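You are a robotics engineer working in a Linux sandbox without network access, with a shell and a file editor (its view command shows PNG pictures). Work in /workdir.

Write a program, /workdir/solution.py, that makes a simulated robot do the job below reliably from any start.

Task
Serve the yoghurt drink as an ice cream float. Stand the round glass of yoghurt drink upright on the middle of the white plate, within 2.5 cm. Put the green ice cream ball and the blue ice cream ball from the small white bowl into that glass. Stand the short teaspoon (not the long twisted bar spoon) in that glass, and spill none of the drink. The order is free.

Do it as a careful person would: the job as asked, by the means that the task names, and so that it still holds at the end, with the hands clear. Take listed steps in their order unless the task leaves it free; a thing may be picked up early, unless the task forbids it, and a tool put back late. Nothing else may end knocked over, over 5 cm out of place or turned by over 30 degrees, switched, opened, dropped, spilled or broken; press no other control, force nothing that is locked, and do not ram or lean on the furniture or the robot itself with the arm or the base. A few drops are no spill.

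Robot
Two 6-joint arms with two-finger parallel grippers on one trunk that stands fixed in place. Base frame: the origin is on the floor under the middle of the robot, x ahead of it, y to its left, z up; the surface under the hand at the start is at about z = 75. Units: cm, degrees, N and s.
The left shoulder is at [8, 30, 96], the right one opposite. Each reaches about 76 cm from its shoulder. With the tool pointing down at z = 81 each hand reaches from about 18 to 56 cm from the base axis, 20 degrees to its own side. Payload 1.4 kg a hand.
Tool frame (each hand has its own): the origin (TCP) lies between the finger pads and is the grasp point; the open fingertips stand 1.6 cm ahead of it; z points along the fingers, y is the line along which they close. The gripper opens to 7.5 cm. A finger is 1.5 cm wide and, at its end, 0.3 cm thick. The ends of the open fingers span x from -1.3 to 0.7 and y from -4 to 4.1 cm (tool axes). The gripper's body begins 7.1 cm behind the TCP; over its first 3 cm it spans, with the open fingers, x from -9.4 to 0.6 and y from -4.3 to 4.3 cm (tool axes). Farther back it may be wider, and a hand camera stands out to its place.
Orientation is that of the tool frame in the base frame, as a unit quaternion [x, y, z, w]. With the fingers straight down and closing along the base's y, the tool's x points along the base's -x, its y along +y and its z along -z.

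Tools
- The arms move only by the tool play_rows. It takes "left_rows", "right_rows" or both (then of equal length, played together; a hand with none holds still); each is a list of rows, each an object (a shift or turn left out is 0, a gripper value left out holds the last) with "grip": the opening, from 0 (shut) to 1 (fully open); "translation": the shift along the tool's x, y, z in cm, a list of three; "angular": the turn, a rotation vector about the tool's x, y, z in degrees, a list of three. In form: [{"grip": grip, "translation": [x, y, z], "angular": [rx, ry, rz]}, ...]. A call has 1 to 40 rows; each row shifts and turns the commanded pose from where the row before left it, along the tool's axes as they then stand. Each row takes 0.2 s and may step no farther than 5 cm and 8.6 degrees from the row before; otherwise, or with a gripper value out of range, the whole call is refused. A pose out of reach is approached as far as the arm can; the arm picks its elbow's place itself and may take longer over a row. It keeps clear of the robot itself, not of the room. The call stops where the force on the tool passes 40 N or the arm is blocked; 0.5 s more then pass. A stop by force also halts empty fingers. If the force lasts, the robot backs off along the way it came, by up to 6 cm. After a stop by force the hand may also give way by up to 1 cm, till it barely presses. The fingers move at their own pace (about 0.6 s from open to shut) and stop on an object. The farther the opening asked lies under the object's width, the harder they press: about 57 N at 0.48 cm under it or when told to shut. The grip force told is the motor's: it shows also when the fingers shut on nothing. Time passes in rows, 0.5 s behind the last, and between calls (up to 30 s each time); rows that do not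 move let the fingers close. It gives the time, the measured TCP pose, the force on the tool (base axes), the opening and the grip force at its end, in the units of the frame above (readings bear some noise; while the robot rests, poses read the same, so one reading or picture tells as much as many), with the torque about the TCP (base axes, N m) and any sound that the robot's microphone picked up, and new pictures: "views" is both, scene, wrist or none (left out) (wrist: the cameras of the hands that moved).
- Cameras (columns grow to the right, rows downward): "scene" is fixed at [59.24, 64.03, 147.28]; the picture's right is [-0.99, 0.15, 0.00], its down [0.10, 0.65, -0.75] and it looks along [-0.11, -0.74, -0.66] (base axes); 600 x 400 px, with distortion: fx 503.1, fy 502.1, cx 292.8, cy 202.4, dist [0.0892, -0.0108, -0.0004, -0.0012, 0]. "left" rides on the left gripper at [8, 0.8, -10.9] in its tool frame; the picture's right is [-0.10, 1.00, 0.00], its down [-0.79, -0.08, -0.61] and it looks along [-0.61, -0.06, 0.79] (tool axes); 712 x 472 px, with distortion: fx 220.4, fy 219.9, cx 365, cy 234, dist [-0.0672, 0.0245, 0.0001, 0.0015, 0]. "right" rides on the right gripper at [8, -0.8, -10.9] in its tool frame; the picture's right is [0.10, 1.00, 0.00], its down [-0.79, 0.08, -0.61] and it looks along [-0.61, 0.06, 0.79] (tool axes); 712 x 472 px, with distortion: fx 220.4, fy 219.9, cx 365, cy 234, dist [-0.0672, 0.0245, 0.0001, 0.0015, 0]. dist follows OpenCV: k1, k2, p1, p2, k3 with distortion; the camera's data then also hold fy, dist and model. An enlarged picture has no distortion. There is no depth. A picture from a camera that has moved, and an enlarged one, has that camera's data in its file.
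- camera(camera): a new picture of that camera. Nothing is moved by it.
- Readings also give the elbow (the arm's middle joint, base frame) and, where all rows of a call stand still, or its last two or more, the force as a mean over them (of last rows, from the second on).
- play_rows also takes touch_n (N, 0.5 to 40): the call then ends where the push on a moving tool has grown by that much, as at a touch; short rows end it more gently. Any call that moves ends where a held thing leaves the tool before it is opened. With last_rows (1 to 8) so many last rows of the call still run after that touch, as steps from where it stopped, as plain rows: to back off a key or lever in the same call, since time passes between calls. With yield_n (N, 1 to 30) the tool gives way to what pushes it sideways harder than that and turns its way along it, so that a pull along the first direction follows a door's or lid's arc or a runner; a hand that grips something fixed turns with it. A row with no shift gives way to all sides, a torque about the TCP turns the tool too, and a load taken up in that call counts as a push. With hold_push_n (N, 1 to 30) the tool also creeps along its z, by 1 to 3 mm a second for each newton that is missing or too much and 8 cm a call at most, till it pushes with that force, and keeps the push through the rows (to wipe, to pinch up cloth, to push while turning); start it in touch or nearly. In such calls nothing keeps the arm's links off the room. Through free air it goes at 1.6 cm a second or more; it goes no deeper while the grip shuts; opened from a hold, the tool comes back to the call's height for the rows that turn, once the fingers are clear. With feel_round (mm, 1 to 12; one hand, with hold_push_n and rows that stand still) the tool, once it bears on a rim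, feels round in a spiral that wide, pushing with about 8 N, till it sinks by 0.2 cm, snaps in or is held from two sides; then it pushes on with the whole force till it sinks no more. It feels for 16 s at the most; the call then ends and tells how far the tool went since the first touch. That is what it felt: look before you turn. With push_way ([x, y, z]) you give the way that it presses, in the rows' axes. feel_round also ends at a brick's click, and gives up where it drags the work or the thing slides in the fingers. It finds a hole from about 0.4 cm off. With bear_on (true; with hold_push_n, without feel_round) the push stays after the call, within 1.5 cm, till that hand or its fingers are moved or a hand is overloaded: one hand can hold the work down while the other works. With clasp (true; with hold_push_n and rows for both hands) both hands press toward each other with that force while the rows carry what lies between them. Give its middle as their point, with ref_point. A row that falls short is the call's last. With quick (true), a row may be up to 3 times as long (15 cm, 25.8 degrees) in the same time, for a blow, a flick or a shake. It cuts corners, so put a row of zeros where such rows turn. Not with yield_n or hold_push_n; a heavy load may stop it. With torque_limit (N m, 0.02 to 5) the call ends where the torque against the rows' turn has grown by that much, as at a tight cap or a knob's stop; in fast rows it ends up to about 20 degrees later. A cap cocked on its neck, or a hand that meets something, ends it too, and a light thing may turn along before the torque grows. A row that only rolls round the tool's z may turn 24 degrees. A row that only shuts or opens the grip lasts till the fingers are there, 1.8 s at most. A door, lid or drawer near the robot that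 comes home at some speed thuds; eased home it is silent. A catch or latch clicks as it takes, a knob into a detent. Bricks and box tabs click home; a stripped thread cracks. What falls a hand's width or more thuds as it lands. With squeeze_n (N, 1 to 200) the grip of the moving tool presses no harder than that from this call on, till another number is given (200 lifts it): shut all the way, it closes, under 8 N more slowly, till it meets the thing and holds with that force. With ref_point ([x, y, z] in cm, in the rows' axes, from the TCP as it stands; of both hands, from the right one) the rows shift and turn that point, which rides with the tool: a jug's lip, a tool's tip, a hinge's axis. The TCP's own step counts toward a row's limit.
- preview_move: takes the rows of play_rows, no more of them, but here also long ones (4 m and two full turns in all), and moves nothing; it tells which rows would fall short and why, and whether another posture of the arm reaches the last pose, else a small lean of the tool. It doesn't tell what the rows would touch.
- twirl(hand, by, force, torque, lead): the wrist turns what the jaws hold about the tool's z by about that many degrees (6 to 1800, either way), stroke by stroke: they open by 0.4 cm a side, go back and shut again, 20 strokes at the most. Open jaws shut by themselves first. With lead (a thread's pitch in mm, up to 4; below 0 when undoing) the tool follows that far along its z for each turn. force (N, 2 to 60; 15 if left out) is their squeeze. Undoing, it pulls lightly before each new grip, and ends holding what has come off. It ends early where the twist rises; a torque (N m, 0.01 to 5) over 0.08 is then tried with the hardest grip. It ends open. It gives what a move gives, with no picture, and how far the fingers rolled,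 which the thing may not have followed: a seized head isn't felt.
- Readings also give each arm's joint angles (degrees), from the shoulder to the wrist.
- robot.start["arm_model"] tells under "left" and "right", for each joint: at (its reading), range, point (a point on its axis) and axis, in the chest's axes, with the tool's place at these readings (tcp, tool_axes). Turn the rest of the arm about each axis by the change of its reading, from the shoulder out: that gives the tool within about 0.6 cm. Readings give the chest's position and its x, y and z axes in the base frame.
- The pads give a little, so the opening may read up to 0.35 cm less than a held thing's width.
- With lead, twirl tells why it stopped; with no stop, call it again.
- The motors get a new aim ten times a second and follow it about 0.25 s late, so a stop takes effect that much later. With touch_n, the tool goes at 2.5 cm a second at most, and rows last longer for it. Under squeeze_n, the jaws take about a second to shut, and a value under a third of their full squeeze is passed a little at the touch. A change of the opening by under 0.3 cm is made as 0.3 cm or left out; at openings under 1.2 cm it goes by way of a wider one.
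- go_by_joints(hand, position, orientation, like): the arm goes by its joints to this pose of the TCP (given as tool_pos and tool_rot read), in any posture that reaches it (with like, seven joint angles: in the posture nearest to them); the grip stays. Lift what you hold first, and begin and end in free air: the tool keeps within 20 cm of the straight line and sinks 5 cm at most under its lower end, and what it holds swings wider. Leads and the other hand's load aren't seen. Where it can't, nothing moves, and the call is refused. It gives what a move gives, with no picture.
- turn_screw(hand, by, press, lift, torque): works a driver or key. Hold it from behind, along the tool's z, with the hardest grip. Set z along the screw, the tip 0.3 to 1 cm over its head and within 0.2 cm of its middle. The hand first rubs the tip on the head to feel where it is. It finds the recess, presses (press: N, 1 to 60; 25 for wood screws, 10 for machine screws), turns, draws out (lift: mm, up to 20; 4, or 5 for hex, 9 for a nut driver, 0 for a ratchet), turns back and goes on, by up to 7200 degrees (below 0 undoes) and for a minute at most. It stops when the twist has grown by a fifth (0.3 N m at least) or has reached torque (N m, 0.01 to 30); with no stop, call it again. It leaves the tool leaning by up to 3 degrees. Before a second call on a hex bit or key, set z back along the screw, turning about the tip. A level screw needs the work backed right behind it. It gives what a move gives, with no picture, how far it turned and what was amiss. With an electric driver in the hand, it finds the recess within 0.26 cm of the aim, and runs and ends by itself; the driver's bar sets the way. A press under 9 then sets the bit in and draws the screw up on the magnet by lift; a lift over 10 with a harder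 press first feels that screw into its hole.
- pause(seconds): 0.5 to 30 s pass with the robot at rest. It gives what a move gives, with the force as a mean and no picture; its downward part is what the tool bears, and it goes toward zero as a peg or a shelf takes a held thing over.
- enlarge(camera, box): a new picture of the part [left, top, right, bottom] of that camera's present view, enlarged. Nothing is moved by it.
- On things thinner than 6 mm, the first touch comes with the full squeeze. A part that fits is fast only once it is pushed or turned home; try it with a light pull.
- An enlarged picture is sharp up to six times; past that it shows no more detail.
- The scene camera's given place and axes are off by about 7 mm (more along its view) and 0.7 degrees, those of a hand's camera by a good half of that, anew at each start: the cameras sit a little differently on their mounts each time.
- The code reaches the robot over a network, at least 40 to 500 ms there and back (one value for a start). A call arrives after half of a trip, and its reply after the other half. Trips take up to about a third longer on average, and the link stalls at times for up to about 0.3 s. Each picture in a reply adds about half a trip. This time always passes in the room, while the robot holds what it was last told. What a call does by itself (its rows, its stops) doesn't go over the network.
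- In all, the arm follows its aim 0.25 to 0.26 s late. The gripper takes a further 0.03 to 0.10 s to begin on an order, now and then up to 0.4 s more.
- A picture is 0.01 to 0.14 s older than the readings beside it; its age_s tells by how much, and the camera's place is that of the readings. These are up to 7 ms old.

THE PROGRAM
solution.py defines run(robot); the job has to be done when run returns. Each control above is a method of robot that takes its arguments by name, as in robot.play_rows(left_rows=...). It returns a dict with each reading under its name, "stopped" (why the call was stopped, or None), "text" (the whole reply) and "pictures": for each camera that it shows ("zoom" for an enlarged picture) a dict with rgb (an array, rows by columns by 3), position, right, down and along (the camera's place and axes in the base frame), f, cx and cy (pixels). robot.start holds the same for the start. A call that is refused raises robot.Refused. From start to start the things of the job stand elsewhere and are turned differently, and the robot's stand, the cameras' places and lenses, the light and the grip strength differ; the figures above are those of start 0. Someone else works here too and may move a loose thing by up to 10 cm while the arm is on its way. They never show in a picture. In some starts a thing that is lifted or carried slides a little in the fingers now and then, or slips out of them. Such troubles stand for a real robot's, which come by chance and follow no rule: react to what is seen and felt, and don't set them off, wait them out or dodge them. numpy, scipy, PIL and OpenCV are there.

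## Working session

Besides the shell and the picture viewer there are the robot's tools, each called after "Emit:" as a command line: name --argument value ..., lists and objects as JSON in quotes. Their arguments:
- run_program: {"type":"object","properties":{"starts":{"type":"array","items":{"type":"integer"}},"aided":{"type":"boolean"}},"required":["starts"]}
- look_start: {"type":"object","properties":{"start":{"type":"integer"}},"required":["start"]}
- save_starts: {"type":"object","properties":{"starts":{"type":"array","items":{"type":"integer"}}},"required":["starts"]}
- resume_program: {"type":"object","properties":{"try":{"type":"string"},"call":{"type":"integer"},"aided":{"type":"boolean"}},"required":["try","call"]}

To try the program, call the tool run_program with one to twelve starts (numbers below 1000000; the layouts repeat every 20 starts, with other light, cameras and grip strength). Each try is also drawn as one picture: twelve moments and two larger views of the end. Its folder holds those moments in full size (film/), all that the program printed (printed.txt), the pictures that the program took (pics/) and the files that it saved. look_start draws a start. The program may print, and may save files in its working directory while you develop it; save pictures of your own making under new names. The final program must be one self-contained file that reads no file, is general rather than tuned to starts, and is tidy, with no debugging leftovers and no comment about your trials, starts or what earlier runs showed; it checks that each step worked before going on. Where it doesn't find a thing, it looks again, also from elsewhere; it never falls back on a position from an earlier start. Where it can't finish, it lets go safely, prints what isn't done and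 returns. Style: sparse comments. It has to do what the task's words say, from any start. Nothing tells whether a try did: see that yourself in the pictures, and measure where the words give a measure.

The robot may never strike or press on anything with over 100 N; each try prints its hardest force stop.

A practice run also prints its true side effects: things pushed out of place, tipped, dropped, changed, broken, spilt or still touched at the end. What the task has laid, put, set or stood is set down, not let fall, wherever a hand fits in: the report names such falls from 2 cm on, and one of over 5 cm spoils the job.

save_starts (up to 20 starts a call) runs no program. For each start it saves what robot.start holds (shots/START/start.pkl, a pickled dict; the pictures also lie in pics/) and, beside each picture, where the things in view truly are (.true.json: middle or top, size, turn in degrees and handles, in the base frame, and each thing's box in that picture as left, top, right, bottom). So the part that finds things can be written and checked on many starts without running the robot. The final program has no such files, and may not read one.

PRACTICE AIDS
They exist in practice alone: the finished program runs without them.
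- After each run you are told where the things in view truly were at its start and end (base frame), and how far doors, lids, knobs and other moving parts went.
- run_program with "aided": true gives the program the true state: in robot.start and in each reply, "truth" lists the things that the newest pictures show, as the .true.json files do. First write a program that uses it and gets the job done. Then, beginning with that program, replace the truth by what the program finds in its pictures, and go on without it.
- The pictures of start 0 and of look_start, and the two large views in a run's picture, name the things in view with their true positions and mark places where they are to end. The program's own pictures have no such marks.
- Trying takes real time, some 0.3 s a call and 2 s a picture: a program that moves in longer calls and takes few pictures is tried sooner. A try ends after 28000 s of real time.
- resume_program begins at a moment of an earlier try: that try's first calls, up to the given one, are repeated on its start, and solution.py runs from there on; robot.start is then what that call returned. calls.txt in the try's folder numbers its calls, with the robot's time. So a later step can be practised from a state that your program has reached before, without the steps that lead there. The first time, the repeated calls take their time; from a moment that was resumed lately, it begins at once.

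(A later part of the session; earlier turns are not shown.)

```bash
            plan = Plan(view, cell=0.3 if by_hand and name in SHAPES else 0.2)
            if name in BALLS:
                score = 1.5 * plan.ball(name, TABLE + BALL_R + 0.4)
            else:
                score = plan.spoon()[0] if name == 'spoon' else getattr(plan, name)()
            for value, xy in plan.peaks(score, 2, 6.0):
                log('guess', name, round(value, 2), xy, rel(name, xy))  #D
                if value > 0.4:
                    yield np.r_[xy, TABLE] - (0 if by_hand else self.scene_error)

    def vantage(self, target, distance, steepest):
        """An arm and a pose from which its camera shows target."""
        arms = [arm for arm in self.arms if arm.held] or self.arms
        for pitch in range(steepest, 60, 10):
            for arm in sorted(arms, key=lambda a: np.linalg.norm(target - a.base) + (12 if a.parked else 0)):
                for turn in (0, 25, -25, 50, -50):
                    R = tool_frame(heading(target - arm.base) + turn, pitch)
                    p = target - distance * R[:, 2]
                    p[2] = max(p[2], TABLE + (22 if arm.held == 'spoon' else 18.5 if 'spoon' in self.lifted else 14))
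                    if self.room.clearance(p + hand_points(OPEN) @ R.T, ('clutter',)) > 2.5 and arm.solve(p, R) is not None:
                        return arm, p, R
        return None

    def looks(self, places, distance=17, steepest=12):
        """Each place that a hand can get to see, with its picture."""
        for place in places:
            found = self.vantage(place, distance, steepest)
            if found:
                arm, p, R = found
                self.travel(arm, p, R, grip=None if arm.held else OPEN)
                yield place, arm.look()

    def measure(self, look, name, reaches, near=None, **options):
        """Updates where a round thing is. Gives the look with its tilt mended, or None."""
        fits = []
        for reach in reaches:
            foot, tilt, score = look.measure(SHAPES[name], self.room.at[name] if near is None else near, reach, **options)
            log_fit(look, name, foot, tilt, score)  #D
            if score > LIKELY[name] and -2.5 < foot[2] - TABLE < 3.5:
                fits.append((score, foot, tilt))
                if score > SURE[name]:
                    break
        if not fits:
            return None
        _, self.room.at[name], tilt = max(fits, key=lambda fit: fit[0])
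        return look.tilted(tilt)

    def find(self, name, steepest=12):
        """Brings a hand's camera over a round thing and measures it."""
        known = [self.room.at[name]] if name in self.room.at else []
        for place, look in self.looks(itertools.chain(known, self.guesses(name)), 15 if name == 'bowl' else 17, steepest):
            look = self.measure(look, name, (2.0, 5.0), near=flat(place) + (TABLE + 0.5) * UP)
            if look:
                return look
        self.room.at.pop(name, None)
        raise Trouble(f'{TITLES[name]} was not found')

    def survey(self):
        for arm in self.arms:
            arm.park()
        plan = Plan(self.scene())
        for name in SHAPES:
            value, xy = plan.peaks(getattr(plan, name)(), 1)[0]
            log('survey', name, round(value, 2), xy, rel(name, xy))  #D
            if value > 0.5:
                self.room.at[name] = np.r_[xy, TABLE]
        seen = self.room.at.get('plate')
        self.find('plate')
        if seen is not None and apart(seen, self.room.at['plate']) < 5:
            self.scene_error = flat(seen - self.room.at['plate'])
            for name in set(self.room.at) - {'plate'}:
                self.room.at[name] = self.room.at[name] - self.scene_error

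    # The glass

    def glass_grasp(self, foot):
        """The arm and the steepest side grasp that reach the glass with some way to spare."""
        for spare, pitch in [(1.6, pitch) for pitch in range(45, 66, 3)] + [(0.7, pitch) for pitch in range(63, 73, 3)] + [(-0.5, 72)]:
            for arm in sorted(self.arms, key=lambda a: np.linalg.norm(foot - a.base)):
                for turn in (0, 15, -15, 30, -30, 45, -45):
                    R = tool_frame(heading(foot - arm.base) + turn, pitch)
                    p, ahead = foot + (GLASS_GRIP_H + 0.65 / np.sin(np.radians(pitch))) * UP, unit(flat(R[:, 2]))
                    way = np.array([p - back * R[:, 2] + hand_points(OPEN) @ R.T for back in (0, 4, 8)])
                    if self.room.clearance(way, ('glass', 'plate')).min() > 1.5 and all(
                            arm.solve(p + d, R) is not None for d in (spare * ahead, (spare - 1) * ahead + 6 * UP, 2 * UP - 12 * R[:, 2])):
                        return arm, R, p - foot
        raise Trouble('the glass is out of reach')

    def grasp_glass(self):
        if 'glass' not in self.room.at:
            self.find('glass')
        foot = self.room.at['glass']
        arm, R, grip = self.glass_grasp(foot)
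        self.travel(arm, foot + grip - 12 * R[:, 2] + 2 * UP, R, grip=OPEN)
        for back, reach, leeway in ((6.5, 2.0, 5.0), (3.0, 1.0, 2.0), (0.0, 0.7, 1.5), (0.0, 0.5, 1.5)):
            if not self.measure(arm.look(), 'glass', (reach, 5.0)):
                arm.rise(15)
                self.find('glass')
                raise Trouble('the glass was not where it had been seen')
            if apart(self.room.at['glass'], foot) > leeway:
                raise Trouble('the glass has moved')
            foot = self.room.at['glass']
            if np.linalg.norm(foot + grip - back * R[:, 2] - arm.p) > 0.3:
                arm.reach(foot + grip - back * R[:, 2], step=1.5 if back else 0.6, within=0.5 if back else 0.2)
        self.seize(arm, 'glass', 35)
        look = self.measure(arm.look(), 'glass', (0.5, 1.5))
        if not look:
            self.release_glass(arm)
            raise Trouble('the glass does not show in the hand')
        return HeldGlass(arm, look, self.room.at.pop('glass'))

    def release_glass(self, arm):
        arm.release(OPEN)
        arm.shift(2.5 * UP - 1.0 * unit(flat(arm.R[:, 2])), step=0.6)
        arm.shift(5 * UP - 3.0 * unit(flat(arm.R[:, 2])))

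    def glass_route(self, glass, spot):
        """The heading and the height with which the held glass gets to spot most freely."""
        arm, choices = glass.arm, []
        now = heading(arm.R[:, 2])
        level, hang = glass.upright(now)
        body = np.vstack([hand_points(arm.width) @ level.T, hang + glass_points()])
        for turn in heading(spot - arm.base) - now + np.array([0, -10, 10, -20, 20, -30, 30, -45, 45, -60, 60]):
            end = spot - turn_by(turn) @ hang
            if all(arm.solve(end + rise * UP, turn_by(turn) @ level) is not None for rise in (0, 3)):
                gap = self.room.clearance(end + body @ turn_by(turn).T, ('plate',))
                choices.append((min(gap, 3.5) - 0.02 * len(choices), turn, end))
        if not choices:
            raise Trouble('its place is out of reach')
        gap, turn, end = max(choices, key=lambda choice: choice[0])
        lowest = max(spot[2], glass.origin[2] + PLATE_FLOOR * (apart(arm.p, end) > 12)) - hang[2] + 2.6
        for height in lowest + np.arange(0, 10, 0.8):
            way = [flat(arm.p + s * (end - arm.p)) + height * UP + body @ turn_by(s * turn).T for s in np.linspace(0, 1, 25)]
            if self.room.clearance(np.array(way), ('plate',)).min() > min(1.5, gap):
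                break
        return now + turn, height

    def step_glass(self, glass, by, yaw, step):
        """Moves the laden hand by what the readings call for, since its sag changes on the way."""
        arm = glass.arm
        arm.shift(by, glass.upright(yaw)[0] @ arm.R.T @ arm.aim_R, step=step, turn=2.0)

    def carry_glass(self, glass, to_plate):
        arm = glass.arm
        for _ in range(16):
            look = arm.look()
            glass.follow(look)
            spot = self.room.at['plate'] + PLATE_FLOOR * UP if to_plate else glass.origin
            foot = arm.p + arm.R @ glass.unread.T @ glass.foot
            if to_plate and apart(foot, spot) < 3.5:
                tilt = logrot(glass.unread.T @ np.eye(3)) @ arm.R.T
                look = look.hiding(arm.p + arm.R @ glass.foot + glass_points() @ rotvec(np.cross(UP, arm.R @ glass.axis)).T)
                look = self.measure(look, 'plate', (1.5, 5.0), tilt=tilt[:2], lean=3.0)
                if not look:
                    self.place_from_scene('plate')
                    continue
                if np.linalg.norm(logrot(look.tool @ glass.unread @ arm.R.T)) > np.radians(4):
                    glass.unread = look.tool.T @ arm.R
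                spot = self.room.at['plate'] + PLATE_FLOOR * UP
            yaw, height = self.glass_route(glass, spot)
            goal = spot - glass.upright(yaw)[1]
            if apart(goal, arm.p) < 1.3 and abs(yaw - heading(arm.R[:, 2])) < 12:
                return self.set_glass_down(glass, spot)
            now, here = heading(arm.R[:, 2]), arm.p - 0.5 * unit(flat(arm.R[:, 2]))
            for _ in range(7):
                if arm.p[2] < height - 0.5:
                    self.step_glass(glass, (flat(here) + height * UP - arm.p).clip(-1, [1, 1, 2.5]), now, 0.5)
            share = 1 / np.ceil(apart(goal, arm.p) / 10)
            self.step_glass(glass, share * flat(goal - arm.p) + (height - arm.p[2]) * UP, now + share * (yaw - now), 1.2)
        raise Trouble('it did not come to its place')

    def place_from_scene(self, name):
        plan = Plan(self.scene())
        value, xy = plan.peaks(getattr(plan, name)(), 1)[0]
        spot = np.r_[xy, self.room.at[name][2]] - self.scene_error
        if value < 0.4 or apart(spot, self.room.at[name]) < 2:
            raise Trouble(f'{TITLES[name]} does not show')
        self.room.at[name] = spot

    def set_glass_down(self, glass, spot):
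        """Aims short by the arm's sideways sag, which springs back as the glass is set down."""
        arm, yaw = glass.arm, heading(glass.arm.R[:, 2])
        goal = spot - glass.upright(yaw)[1] + 0.8 * flat(arm.p - arm.aim).clip(-1, 1)
        self.step_glass(glass, flat(goal - arm.p), yaw, 0.5)
        touched = arm.lower(goal, goal[2] - 1.5)
        log('set down', touched, arm.p - goal)  #D
        if not touched or arm.p[2] > goal[2] + 1.5:
            raise Trouble('it did not come to stand')
        self.room.at['glass'] = spot
        self.release_glass(arm)

    def place_glass(self):
        if 'plate' not in self.room.at:
            self.find('plate')
        glass = self.grasp_glass()
        self.deliver(glass.arm, lambda: self.carry_glass(glass, True), lambda: self.carry_glass(glass, False))
        if 'glass' not in self.room.at:
            self.room.at['glass'] = self.last_seen.get('glass', glass.origin)
            glass.arm.release(OPEN)

    def face_glass(self, arm, reach, leeway):
        """Measures the glass from a hand that brings something."""
        foot = self.room.at['glass']
        look = self.measure(arm.look(), 'glass', (reach, 5.0))
        if not look:
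            arm.rise(24 if arm.held == 'spoon' else 15)
            self.find('glass')
        if not look or apart(self.room.at['glass'], foot) > leeway:
            raise Trouble('the glass has moved')
        return look

    # The balls

    def spot_ball(self, look, colour, near, reach, height=0.1):
        """Measures a ball near a place; height tells how well its level is known."""
        self.room.at.pop(colour, None)
        plan = Plan.around(look, near, reach + 5, 0.1 if reach < 8 else 0.15)
        score = plan.ball(colour, near[2]) * (plan.distance(near) < reach)
        if 'glass' in self.room.at:
            score *= plan.distance(look.on_plane(look.project(self.room.at['glass'] + DRINK_H * UP), near[2])) > DRINK_R
        value, xy = plan.peaks(score, 1)[0]
        centre, _, score = look.measure(ball_outline(colour), np.r_[xy, near[2]], 0.2 + height, height=height, lean=0.01)
        log_fit(look, colour, centre, (0, 0), score, value)  #D
        if value > 0.15 and score > 0.4:
            self.room.at[colour] = centre
        return colour in self.room.at

    def spot_balls_in_bowl(self, look):
        for colour in BALLS:
            self.spot_ball(look, colour, self.room.at['bowl'] + (BOWL_FLOOR + BALL_R) * UP, 4.0)

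    def find_ball(self, colour):
        """Tells whether it lies in the bowl."""
        def elsewhere(places):
            for place, look in self.looks(places):
                if self.spot_ball(look, colour, flat(place) + (TABLE + BALL_R + 0.8) * UP, 16, height=0.8):
                    self.last_seen[colour] = flat(self.room.at[colour]) + TABLE * UP
                    return apart(self.room.at[colour], self.room.at.get('bowl', 0)) > BOWL_R
            return False
        if colour in self.last_seen and elsewhere([self.last_seen.pop(colour)]):
            return False
        for steepest in (12, 27):
            self.spot_balls_in_bowl(self.find('bowl', steepest))
            if colour in self.room.at:
                return True
        if elsewhere(itertools.chain([self.room.at[name] for name in ('glass', 'bowl') if name in self.room.at], self.guesses(colour))):
            return False
        raise Trouble(f'{TITLES[colour]} was not found')

    def ball_grasp(self, colour):
        ball, hand = self.room.at[colour], hand_points(BALL_OPENING) - BALL_IN_HAND
        frames = [(pitch, turn, roll) for pitch in (0, 10, 20, 30, 40, 50) for turn in (range(-180, 180, 20) if pitch else [0])
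                  for roll in range(-180, 180, 10) if np.sin(np.radians(pitch)) * abs(np.sin(np.radians(roll))) < 0.3]
        tips, choices = np.linalg.norm(hand, axis=1) < 3.0, []
        for arm in self.arms:
            Rs = np.array([tool_frame(heading(ball - arm.base) + turn, pitch, roll) for pitch, turn, roll in frames])
            pts = ball + hand @ Rs.transpose(0, 2, 1)
            gap = self.room.clearance(pts + 0.4 * UP * tips[:, None], (colour, 'clutter'))
            wide = self.room.clearance(pts[:, hand[:, 2] < -5], set(self.room.at) - {'glass'})
            for R, near, far, (pitch, turn, roll) in zip(Rs, gap, wide, frames):
                awkward = abs((turn - roll + 180) % 360 - 180) / 600 + abs(R[2, 1]) * 0.7 + pitch * (1 - np.cos(np.radians(turn))) / 150 + max(pitch - 20, 0) / 40
                if near > -0.4 and far > 0.5:
                    choices.append((1.5 * min(near, 0.9) + 0.5 * min(far - 2.5, 0) - awkward - 0.3 * arm.parked, len(choices), arm, R))
        for value, _, arm, R in sorted(choices, reverse=True)[:1500]:
            if all(arm.solve(ball - R @ BALL_IN_HAND + rise * UP, R) is not None for rise in (0, 11)):
                log('ball grasp', arm.side, round(value, 2), 'z', R[:, 2], 'x', R[:, 0])  #D
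                return arm, R
        raise Trouble(f'{TITLES[colour]} is out of reach')

    def track_ball(self, arm, colour, in_bowl, reach, leeway):
        """The hand's place for gripping the ball, from a fresh picture."""
        ball, look = self.room.at.pop(colour), arm.look()
        if in_bowl:
            look = self.measure(look, 'bowl', (reach, 5.0))
            if look:
                self.spot_balls_in_bowl(look)
        else:
            self.spot_ball(look, colour, ball, leeway, height=0.6)
        if colour not in self.room.at or apart(self.room.at[colour], ball) > leeway:
            raise Trouble(f'{TITLES[colour]} is not where it was')
        return self.room.at[colour] - look.tool @ BALL_IN_HAND

    def pick_ball(self, colour):
        in_bowl = self.find_ball(colour)
        arm, R = self.ball_grasp(colour)
        self.travel(arm, self.room.at[colour] - R @ BALL_IN_HAND + 10 * UP, R, grip=BALL_OPENING)
        arm.reach(self.track_ball(arm, colour, in_bowl, 1.5, 3.0) + 3.2 * UP, step=1.2, within=0.4)
        goal = self.track_ball(arm, colour, in_bowl, 0.8, 1.5)
        arm.reach(goal, step=0.5, within=0.3, slack=1.1)
        if not in_bowl:
            arm.lower(goal, goal[2] - 1.0)
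        del self.room.at[colour]
        arm.look()  #D
        self.seize(arm, colour, 3)
        return arm

    def drop_ball(self, arm):
        arm.rise()
        top = self.room.at['glass'] + 9.2 * UP
        for pitch in (17, 24, 31, 38, 45):
            R = tool_frame(heading(top - arm.base), pitch)
            spot = unit(flat(R[:, 2])) * (pitch - 15) * 0.035 - R @ BALL_IN_HAND
            if all(arm.solve(top + spot + R[:, 2] * 2 + rise * UP, R) is not None for rise in (0, 7)):
                break
        self.travel(arm, top + spot + (8 if 'spoon' in self.lifted else 5) * UP, R, step=1.5)
        for rise, reach, leeway in ((1.8, 2.0, 4.0), (-1.7, 0.7, 1.5)):
            self.face_glass(arm, reach, leeway)
            log_truth(arm.held)  #D
            arm.reach(self.room.at['glass'] + spot + (9.2 + rise) * UP, step=0.7, within=0.3)
        self.face_glass(arm, 0.5, 1.5)
        log_truth(arm.held)  #D
        miss = arm.p - self.room.at['glass'] - spot
        if apart(miss, 0) > 1.3 or miss[2] > 9.2:
            raise Trouble('it did not get into the mouth of the glass')
        arm.release(0.8)
        arm.shift(7 * UP, step=0.8)

    def add_ball(self, colour):
        arm = self.pick_ball(colour)
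        self.deliver(arm, lambda: self.drop_ball(arm))

    # The spoon

    def spot_spoon(self, look, near, reach, least, headings=range(0, 360, 6)):
        plan = Plan.around(look, near, reach + 11, 0.125)
        score, headings = plan.spoon(near[2], headings)
        i, j = np.unravel_index((score * (plan.distance(near) < reach)).argmax(), score.shape)
        log_spoon(look, np.array([plan.x[i], plan.y[j], near[2]]), headings[i, j], score[i, j])  #D
        if score[i, j] < least:
            return None
        self.last_seen['spoon'] = np.array([plan.x[i], plan.y[j], near[2]])
        return self.last_seen['spoon'], turn_by(headings[i, j])[:, 0]

    def find_spoon(self):
        known = [self.last_seen.pop('spoon')] if 'spoon' in self.last_seen else []
        for place, look in self.looks(itertools.chain(known, self.guesses('spoon'))):
            spoon = self.spot_spoon(look, place, 13, 0.48)
            if spoon:
                self.room.map_clutter(look, *spoon)
                return spoon
        raise Trouble('the teaspoon was not found')

    def spoon_grasp(self, arm, spot, way, slant, banks=(0, 12, -12, 22, -22)):
        """A pose with the finger ends on spot and the tool's x toward way, if the hand fits there."""
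        c, s = np.cos(np.radians(slant)), np.sin(np.radians(slant))
        x, z = c * way + s * UP, s * way - c * UP
        hand = hand_points(SPOON_OPENING)
        for bank in banks:
            R = rotvec(np.radians(bank) * way) @ np.c_[x, np.cross(z, x), z]
            p = spot - R @ TIP_CORNER
            if self.room.clearance(p + hand[hand[:, 2] < -2] @ R.T) > 1.8 and all(arm.solve(p + rise * UP, R) is not None for rise in (-1, 11)):
                return R
        return None

    def spoon_entry(self, arm, slant):
        """The hand's orientation with the held spoon standing in the glass."""
        foot, choices = self.room.at['glass'], []
        for lean in (15, 21):
            for turn in (0, 15, -15, 30, -30, 45, -45, 60, -60):
                R = tool_frame(heading(foot - arm.base) + turn, 90 - slant - lean)
                p, back = foot + 11 * UP, -unit(flat(R[:, 2]))
                gap = self.room.clearance(p + hand_points(SPOON_OPENING) @ R.T, ('glass', 'clutter'))
                if gap > 1.8 and all(arm.solve(p + d, R) is not None for d in (-UP, 12 * UP, 12 * UP + 8 * back)):
                    choices.append((min(gap, 4) - abs(turn) / 60 - lean / 10, len(choices), R))
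        return max(choices)[2] if choices else None

    def spoon_plan(self, centre, way, slants=(25, 20, 15, 10, 5)):
        for banks, slant in itertools.product(((0,), (12, -12), (22, -22)), slants):
            for arm in sorted(self.arms, key=lambda a: a.parked):
                R = self.spoon_grasp(arm, centre - SPOON_GRIP * way, way, slant, banks)
                if R is not None and self.spoon_entry(arm, slant) is not None:
                    return arm, R, slant
        return None

    def pick_spoon(self, arm, R, centre, way, along):
        """Takes the spoon at along from its middle. Gives its middle and its tip in the tool frame."""
        self.travel(arm, centre + along * way - R @ TIP_CORNER + 10 * UP, R, grip=SPOON_OPENING)
        for rise, reach, turn in ((3.5, 4.0, 20), (1.5, 1.5, 8)):
            spoon = self.spot_spoon(arm.look(), centre, reach, 0.38, heading(way) + np.linspace(-turn, turn, 17))
            if not spoon:
                raise Trouble('the teaspoon is not where it was')
            R, (centre, way) = turn_by(heading(spoon[1]) - heading(way)) @ R, spoon
            p = centre + along * way - R @ TIP_CORNER
            arm.shift(p + (rise + self.room.ground(p) - TABLE) * UP - arm.p, R, step=1.0)
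        touched = arm.lower(p, p[2] - 2.0)
        log('spoon touch', touched, arm.p - p)  #D
        arm.look()  #D
        self.seize(arm, 'spoon', 30)
        arm.look()  #D
        axis = R.T @ unit(way + 0.09 * UP)
        middle = TIP_CORNER + R.T @ (0.5 * UP) - along * axis
        return middle, middle + SPOON_L / 2 * axis

    def lift_spoon(self, arm, load, height):
        """Draws it out from under the robot's platform first."""
        under = PLATFORM[1, 0] + 2.5 - (arm.p + np.array(load) @ arm.R.T)[:, 0].min()
        if under > 0 and arm.p[2] < PLATFORM[1, 2]:
            arm.shift([under, 0, 2.0], step=0.8)
        arm.rise(height)

    def turn_spoon(self, centre, way):
        """Lays the spoon so that it can be taken with its bowl on the camera's side."""
        moves = [(turn, np.array([x, y, 0])) for turn in range(-120, 121, 20) for x in (-8, -4, 0, 4, 8, 12) for y in (-8, -4, 0, 4, 8)]
        moves.sort(key=lambda move: abs(move[0]) / 15 + np.linalg.norm(move[1]))
        for banks, slant, sense in itertools.product(((0,), (12, -12, 22, -22)), (0, -12, 12, -24, 24), (1, -1)):
            for arm in sorted(self.arms, key=lambda a: a.parked):
                R = self.spoon_grasp(arm, centre, sense * way, slant, banks)
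                for turn, by in moves if R is not None else ():
                    Z = turn_by(turn)
                    p = centre + by - Z @ R @ TIP_CORNER
                    if (self.room.clearance(spoon_points(centre + by + 0.5 * UP, Z @ way)) > 3
                            and self.room.clearance(p + hand_points(SPOON_OPENING) @ (Z @ R).T) > 1.8
                            and all(arm.solve(p + rise * UP, Z @ R) is not None for rise in (-1, 11))
                            and all(self.spoon_plan(centre + by, turn_by(turn + k) @ way, (20,)) for k in (-9, 9))):
                        log('turn spoon', arm.side, sense, slant, turn, by)  #D
                        middle, tip = self.pick_spoon(arm, R, centre, way, 0.0)
                        return self.deliver(arm, lambda: self.lay_spoon(arm, (tip, 2 * middle - tip), p, Z @ R))
        raise Trouble('the teaspoon is out of reach')

    def lay_spoon(self, arm, load, p, R):
        self.lift_spoon(arm, load, 6.5)
        arm.shift(p + 5 * UP - arm.p, R, turn=5.0)
        arm.shift(-2 * UP, step=1.0)
        arm.lower(p, p[2] - 2.0)
        arm.release(SPOON_OPENING)
        self.last_seen['spoon'] = flat(p) + TABLE * UP
        arm.rise()

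    def stand_spoon(self, arm, load, slant):
        self.lift_spoon(arm, load, 14 if arm.R[2, 2] < -0.85 else 23)
        entry, tip = self.spoon_entry(arm, slant), load[1]
        if entry is None:
            raise Trouble('the glass is out of reach')
        back = -unit(flat(entry[:, 2]))
        self.travel(arm, self.room.at['glass'] + 11.5 * UP + 8 * back - entry @ tip, entry, load=np.array(load), step=2.0)
        for behind, reach, leeway in ((4.0, 2.0, 4.0), (0.2, 1.0, 1.5)):
            look = self.face_glass(arm, reach, leeway)
            log_truth('spoon')  #D
            goal = self.room.at['glass'] + behind * back - look.tool @ tip
            arm.reach(goal + 11.5 * UP, step=1.0, within=0.3)
        arm.look()  #D
        log_truth('spoon')  #D
        if arm.lower(goal, goal[2] + 7.0, step=0.7):
            raise Trouble('it met the rim')
        self.face_glass(arm, 0.7, 1.5)
        log_truth('spoon')  #D
        touched = arm.lower(goal + 0.8 * back, goal[2] - 1.0, step=0.6)
        log('spoon in', touched, arm.p - goal)  #D
        self.face_glass(arm, 0.7, 1.5)
        log_truth('spoon')  #D
        if arm.p[2] > goal[2] + 3.0:
            raise Trouble('it did not reach the bottom')
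        arm.release(2.3)
        arm.shift(6 * back + 4 * UP, step=0.8)
        arm.rise(19)

    def add_spoon(self):
        spoon = self.find_spoon()
        if self.spoon_plan(*spoon) is None:
            self.turn_spoon(*spoon)
            spoon = self.find_spoon()
        plan = self.spoon_plan(*spoon)
        if plan is None:
            raise Trouble('the teaspoon lies awkwardly')
        arm, R, slant = plan
        log('spoon plan', arm.side, 'z', R[:, 2], 'slant', slant)  #D
        load = self.pick_spoon(arm, R, *spoon, -SPOON_GRIP)
        self.deliver(arm, lambda: self.stand_spoon(arm, load, slant))

    # The whole job

    def inspect(self):
        """Looks at the glass; gives the things that are where they belong."""
        done, offsets = set(), []
        for steepest in (17, 37):
            look = self.find('glass', steepest)
            foot = self.room.at['glass']
            log('afloat', [round(look.afloat(colour, foot), 2) for colour in BALLS], 'handle', round(look.handle(foot), 2), sorted(self.lifted))  #D
            done |= {colour for colour in BALLS if colour in self.lifted and look.afloat(colour, foot) > 0.3}
            if 'spoon' in self.lifted and look.handle(foot) > 0.6:
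                done.add('spoon')
            if self.measure(look.hiding(foot + glass_points()), 'plate', (1.5, 4.0), near=foot - PLATE_FLOOR * UP, height=0.4, lean=1.0):
                offsets.append(apart(foot, self.room.at['plate']))
                log('off the middle', foot - self.room.at['plate'])  #D
            if offsets and np.mean(offsets) < (1.5 if len(offsets) == 1 else 1.9):
                done.add('glass')
            if done >= self.lifted:
                break
        if not offsets:
            self.room.at.pop('plate', None)
        return done

    def attempt(self, step):
        try:
            return step()
        except Trouble as trouble:
            print(f'trying again: {trouble}')
            log('trouble', trouble)  #D
            return None
        finally:
            self.clear_hands()

    def clear_hands(self):
        for arm in self.arms:
            try:
                arm.rise()
            except Trouble as trouble:
                print(trouble)

    def serve(self):
        """Gives the things that did not get to their places."""
        steps = {'glass': self.place_glass, 'green': lambda: self.add_ball('green'), 'blue': lambda: self.add_ball('blue'), 'spoon': self.add_spoon}
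        done, tries = set(), dict.fromkeys(steps, 0)
        self.attempt(self.survey)
        while True:
            left = [name for name in steps if name not in done and tries[name] < TRIES and (name == 'glass' or 'glass' in self.room.at)]
            if not left:
                return [name for name in steps if name not in done]
            tries[left[0]] += 1
            self.attempt(steps[left[0]])
            if self.changed:
                done, self.changed = self.attempt(self.inspect) or set(), False


def run(robot):
    robot = Spy(robot)  #D
    job = Job(robot)
    left = job.serve()
    for arm in job.arms:
        job.attempt(arm.park)
    for name in left:
        print(f'not done: {TITLES[name]} is not seen', 'on the middle of the plate' if name == 'glass' else 'in the glass')
    robot.done()  #D
E
sed -i "s/tilt = logrot(glass.unread.T @ np.eye(3)) @ arm.R.T/tilt = arm.R @ logrot(glass.unread.T)/" src/job.py
sed -i "s/if a\[0\] in ('TROUBLE', 'spent'):/if a[0] in ('spent',):/" src/dev.py
./build.sh
python3 - <<'E'
p='/tmp/t8.py'; s=open(p).read()
s=s.replace("J.vantage(at['plate'],17)","J.vantage(at['plate'],17,12)")
old=s[s.index("    Z,h=J.glass_route"):s.index("    at['glass']=at['plate']")]
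new='''    arm.R=R; g=HeldGlass.__new__(HeldGlass); g.arm=arm; g.origin=at.pop('glass'); g.foot=-R.T@grip; g.axis=R.T@UP; g.unread=np.eye(3)
    yaw,h=J.glass_route(g,at['plate']+0.6*UP); end=at['plate']+0.6*UP+grip
    out+=f" | glass {arm.side[0]} pitch {np.degrees(np.arccos(-R[2,2])):.0f} head {yaw:.0f} (az {heading(at['plate']-arm.base):.0f}) rise {h-end[2]:.1f}"
'''
s=s.replace(old,new)
s=s.replace("""slant {np.degrees(np.arccos(-pl[1][2,2])):.0f} entry {np.degrees(np.arccos(-pl[2][2,2])):.0f} turn {heading(pl[2][:,2])-heading(at['glass']-pl[0].base):.0f}\"""","""slant {pl[2]} bank {np.degrees(pl[1][2,1]):.0f}\"""")
open(p,'w').write(s)
E
(python3 /tmp/t8.py 0 > /tmp/o0 2>&1 &) ; python3 /tmp/t8.py 1 > /tmp/o1 2>&1; sleep 5; cat /tmp/o0 /tmp/o1 | sort -n
```

```text
1447 ../solution.py
0 plate l12 | glass r pitch 54 head 49 (az 49) rise 2.6 | spoon l slant 25 bank -12 t 0.3 0.4 0.1 ::  right -0.21 z [ 0.17  0.03 -0.98] x [-0.51 -0.85 -0.11] ;  right -0.08 z [ 0.19  0.28 -0.94] x [-0.38 -0.86 -0.34]
1 plate r12 | glass r pitch 51 head 34 (az 34) rise 2.6 | spoon r slant 5 bank -21 t 0.2 0.4 0.3 ::  right -0.27 z [ 0.17  0.05 -0.98] x [-0.52 -0.84 -0.13] ;  right -0.04 z [ 0.14  0.31 -0.94] x [-0.38 -0.86 -0.34]
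2 plate r12 | glass r pitch 54 head 80 (az 50) rise 2.6 | spoon l slant 5 bank 0 t 0.3 0.4 0.1 ::  right -0.21 z [ 0.17  0.03 -0.98] x [-0.51 -0.85 -0.11] ;  right -0.08 z [ 0.19  0.28 -0.94] x [-0.38 -0.86 -0.34]
3 plate r12 | glass r pitch 69 head 41 (az 41) rise 2.6 | spoon l slant 20 bank 0 t 0.8 0.4 0.1 ::  right -0.19 z [ 0.3   0.16 -0.94] x [-0.5  -0.82 -0.3 ] ;  right -0.09 z [ 0.2   0.27 -0.94] x [-0.25 -0.91 -0.32]
4 plate r12 | glass r pitch 54 head 22 (az 32) rise 2.6 | spoon l slant 25 bank 0 t 0.3 0.4 0.1 ::  right -0.21 z [ 0.17  0.03 -0.98] x [-0.51 -0.85 -0.11] ;  right -0.08 z [ 0.19  0.28 -0.94] x [-0.38 -0.86 -0.34]
5 plate r12 | glass r pitch 54 head 33 (az 33) rise 2.6 | spoon l slant 25 bank 0 t 0.3 0.4 0.1 ::  right -0.21 z [ 0.17  0.03 -0.98] x [-0.51 -0.85 -0.11] ;  right -0.08 z [ 0.19  0.28 -0.94] x [-0.38 -0.86 -0.34]
6 plate l12 | glass l pitch 57 head -99 (az -54) rise 2.6 | spoon l slant 25 bank 0 t 0.4 0.4 0.1 ::  left -0.14 z [-0.06 -0.34 -0.94] x [ 0.48  0.81 -0.32] ;  right -0.03 z [ 0.21  0.27 -0.94] x [-0.28 -0.91 -0.32]
7 plate r12 | glass r pitch 69 head 33 (az 33) rise 2.6 | x t 0.9 0.4 0.6 ::  right -0.19 z [ 0.3   0.16 -0.94] x [-0.5  -0.82 -0.3 ] ;  right -0.09 z [ 0.2   0.27 -0.94] x [-0.25 -0.91 -0.32] ; turn spoon left -1 0 -20 [0 0 0]
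8 plate r12 | glass r pitch 48 head 59 (az 29) rise 2.6 | spoon l slant 25 bank 0 t 0.1 0.4 0.0 ::  right -0.24 z [ 0.17  0.02 -0.98] x [-0.53 -0.84 -0.11] ;  right -0.11 z [ 0.08  0.33 -0.94] x [-0.54 -0.77 -0.32]
9 plate l12 | glass l pitch 48 head -21 (az -21) rise 2.6 | spoon l slant 25 bank 0 t 0.1 3.9 0.1 ::  left -0.69 z [ 0.21 -0.74 -0.64] x [-0.18  0.62 -0.77] ;  right -0.89 z [ 0.23  0.26 -0.94] x [-0.34  0.92  0.17]
10 plate l12 | glass l pitch 57 head -100 (az -55) rise 2.6 | spoon l slant 5 bank 0 t 0.4 0.3 0.1 ::  left -0.14 z [-0.06 -0.34 -0.94] x [ 0.48  0.81 -0.32] ;  right -0.03 z [ 0.21  0.27 -0.94] x [-0.28 -0.91 -0.32]
11 plate r12 | glass r pitch 51 head 46 (az 36) rise 2.6 | spoon r slant 5 bank 21 t 0.2 0.4 0.1 ::  right -0.27 z [ 0.17  0.05 -0.98] x [-0.52 -0.84 -0.13] ;  right -0.04 z [ 0.14  0.31 -0.94] x [-0.38 -0.86 -0.34]
12 plate l12 | glass l pitch 57 head -78 (az -48) rise 2.6 | spoon l slant 25 bank 0 t 0.4 0.4 0.0 ::  left -0.14 z [-0.06 -0.34 -0.94] x [ 0.48  0.81 -0.32] ;  right -0.03 z [ 0.21  0.27 -0.94] x [-0.28 -0.91 -0.32]
13 plate l12 | glass l pitch 57 head -50 (az -40) rise 2.6 | spoon l slant 15 bank 0 t 0.4 0.4 0.1 ::  left -0.14 z [-0.06 -0.34 -0.94] x [ 0.48  0.81 -0.32] ;  right -0.03 z [ 0.21  0.27 -0.94] x [-0.28 -0.91 -0.32]
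14 plate r12 | glass r pitch 51 head 80 (az 50) rise 2.6 | spoon l slant 25 bank -0 t 0.2 0.4 0.0 ::  right -0.27 z [ 0.17  0.05 -0.98] x [-0.52 -0.84 -0.13] ;  right -0.04 z [ 0.14  0.31 -0.94] x [-0.38 -0.86 -0.34]
15 plate l12 | glass l pitch 57 head -39 (az -39) rise 2.6 | x t 0.4 0.4 0.2 ::  left -0.14 z [-0.06 -0.34 -0.94] x [ 0.48  0.81 -0.32] ;  right -0.03 z [ 0.21  0.27 -0.94] x [-0.28 -0.91 -0.32] ; turn spoon left -1 0 60 [0 0 0]
16 plate l12 | glass r pitch 60 head 42 (az 42) rise 2.6 | spoon l slant 10 bank -21 t 0.5 0.4 0.1 ::  right -0.23 z [ 0.18  0.29 -0.94] x [-0.49 -0.8  -0.34] ;  right 0.03 z [ 0.15  0.31 -0.94] x [-0.41 -0.85 -0.34]
17 plate l12 | glass l pitch 57 head -57 (az -47) rise 2.6 | spoon l slant 25 bank 0 t 0.4 0.4 0.0 ::  left -0.14 z [-0.06 -0.34 -0.94] x [ 0.48  0.81 -0.32] ;  right -0.03 z [ 0.21  0.27 -0.94] x [-0.28 -0.91 -0.32]
18 plate r12 | glass r pitch 54 head 52 (az 42) rise 2.6 | spoon l slant 5 bank 0 t 0.3 0.4 0.1 ::  right -0.21 z [ 0.17  0.03 -0.98] x [-0.51 -0.85 -0.11] ;  right -0.08 z [ 0.19  0.28 -0.94] x [-0.38 -0.86 -0.34]
19 plate r12 | glass r pitch 54 head 87 (az 57) rise 2.6 | spoon l slant 5 bank -21 t 0.3 0.4 0.3 ::  right -0.21 z [ 0.17  0.03 -0.98] x [-0.51 -0.85 -0.11] ;  right -0.08 z [ 0.19  0.28 -0.94] x [-0.38 -0.86 -0.34]
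```

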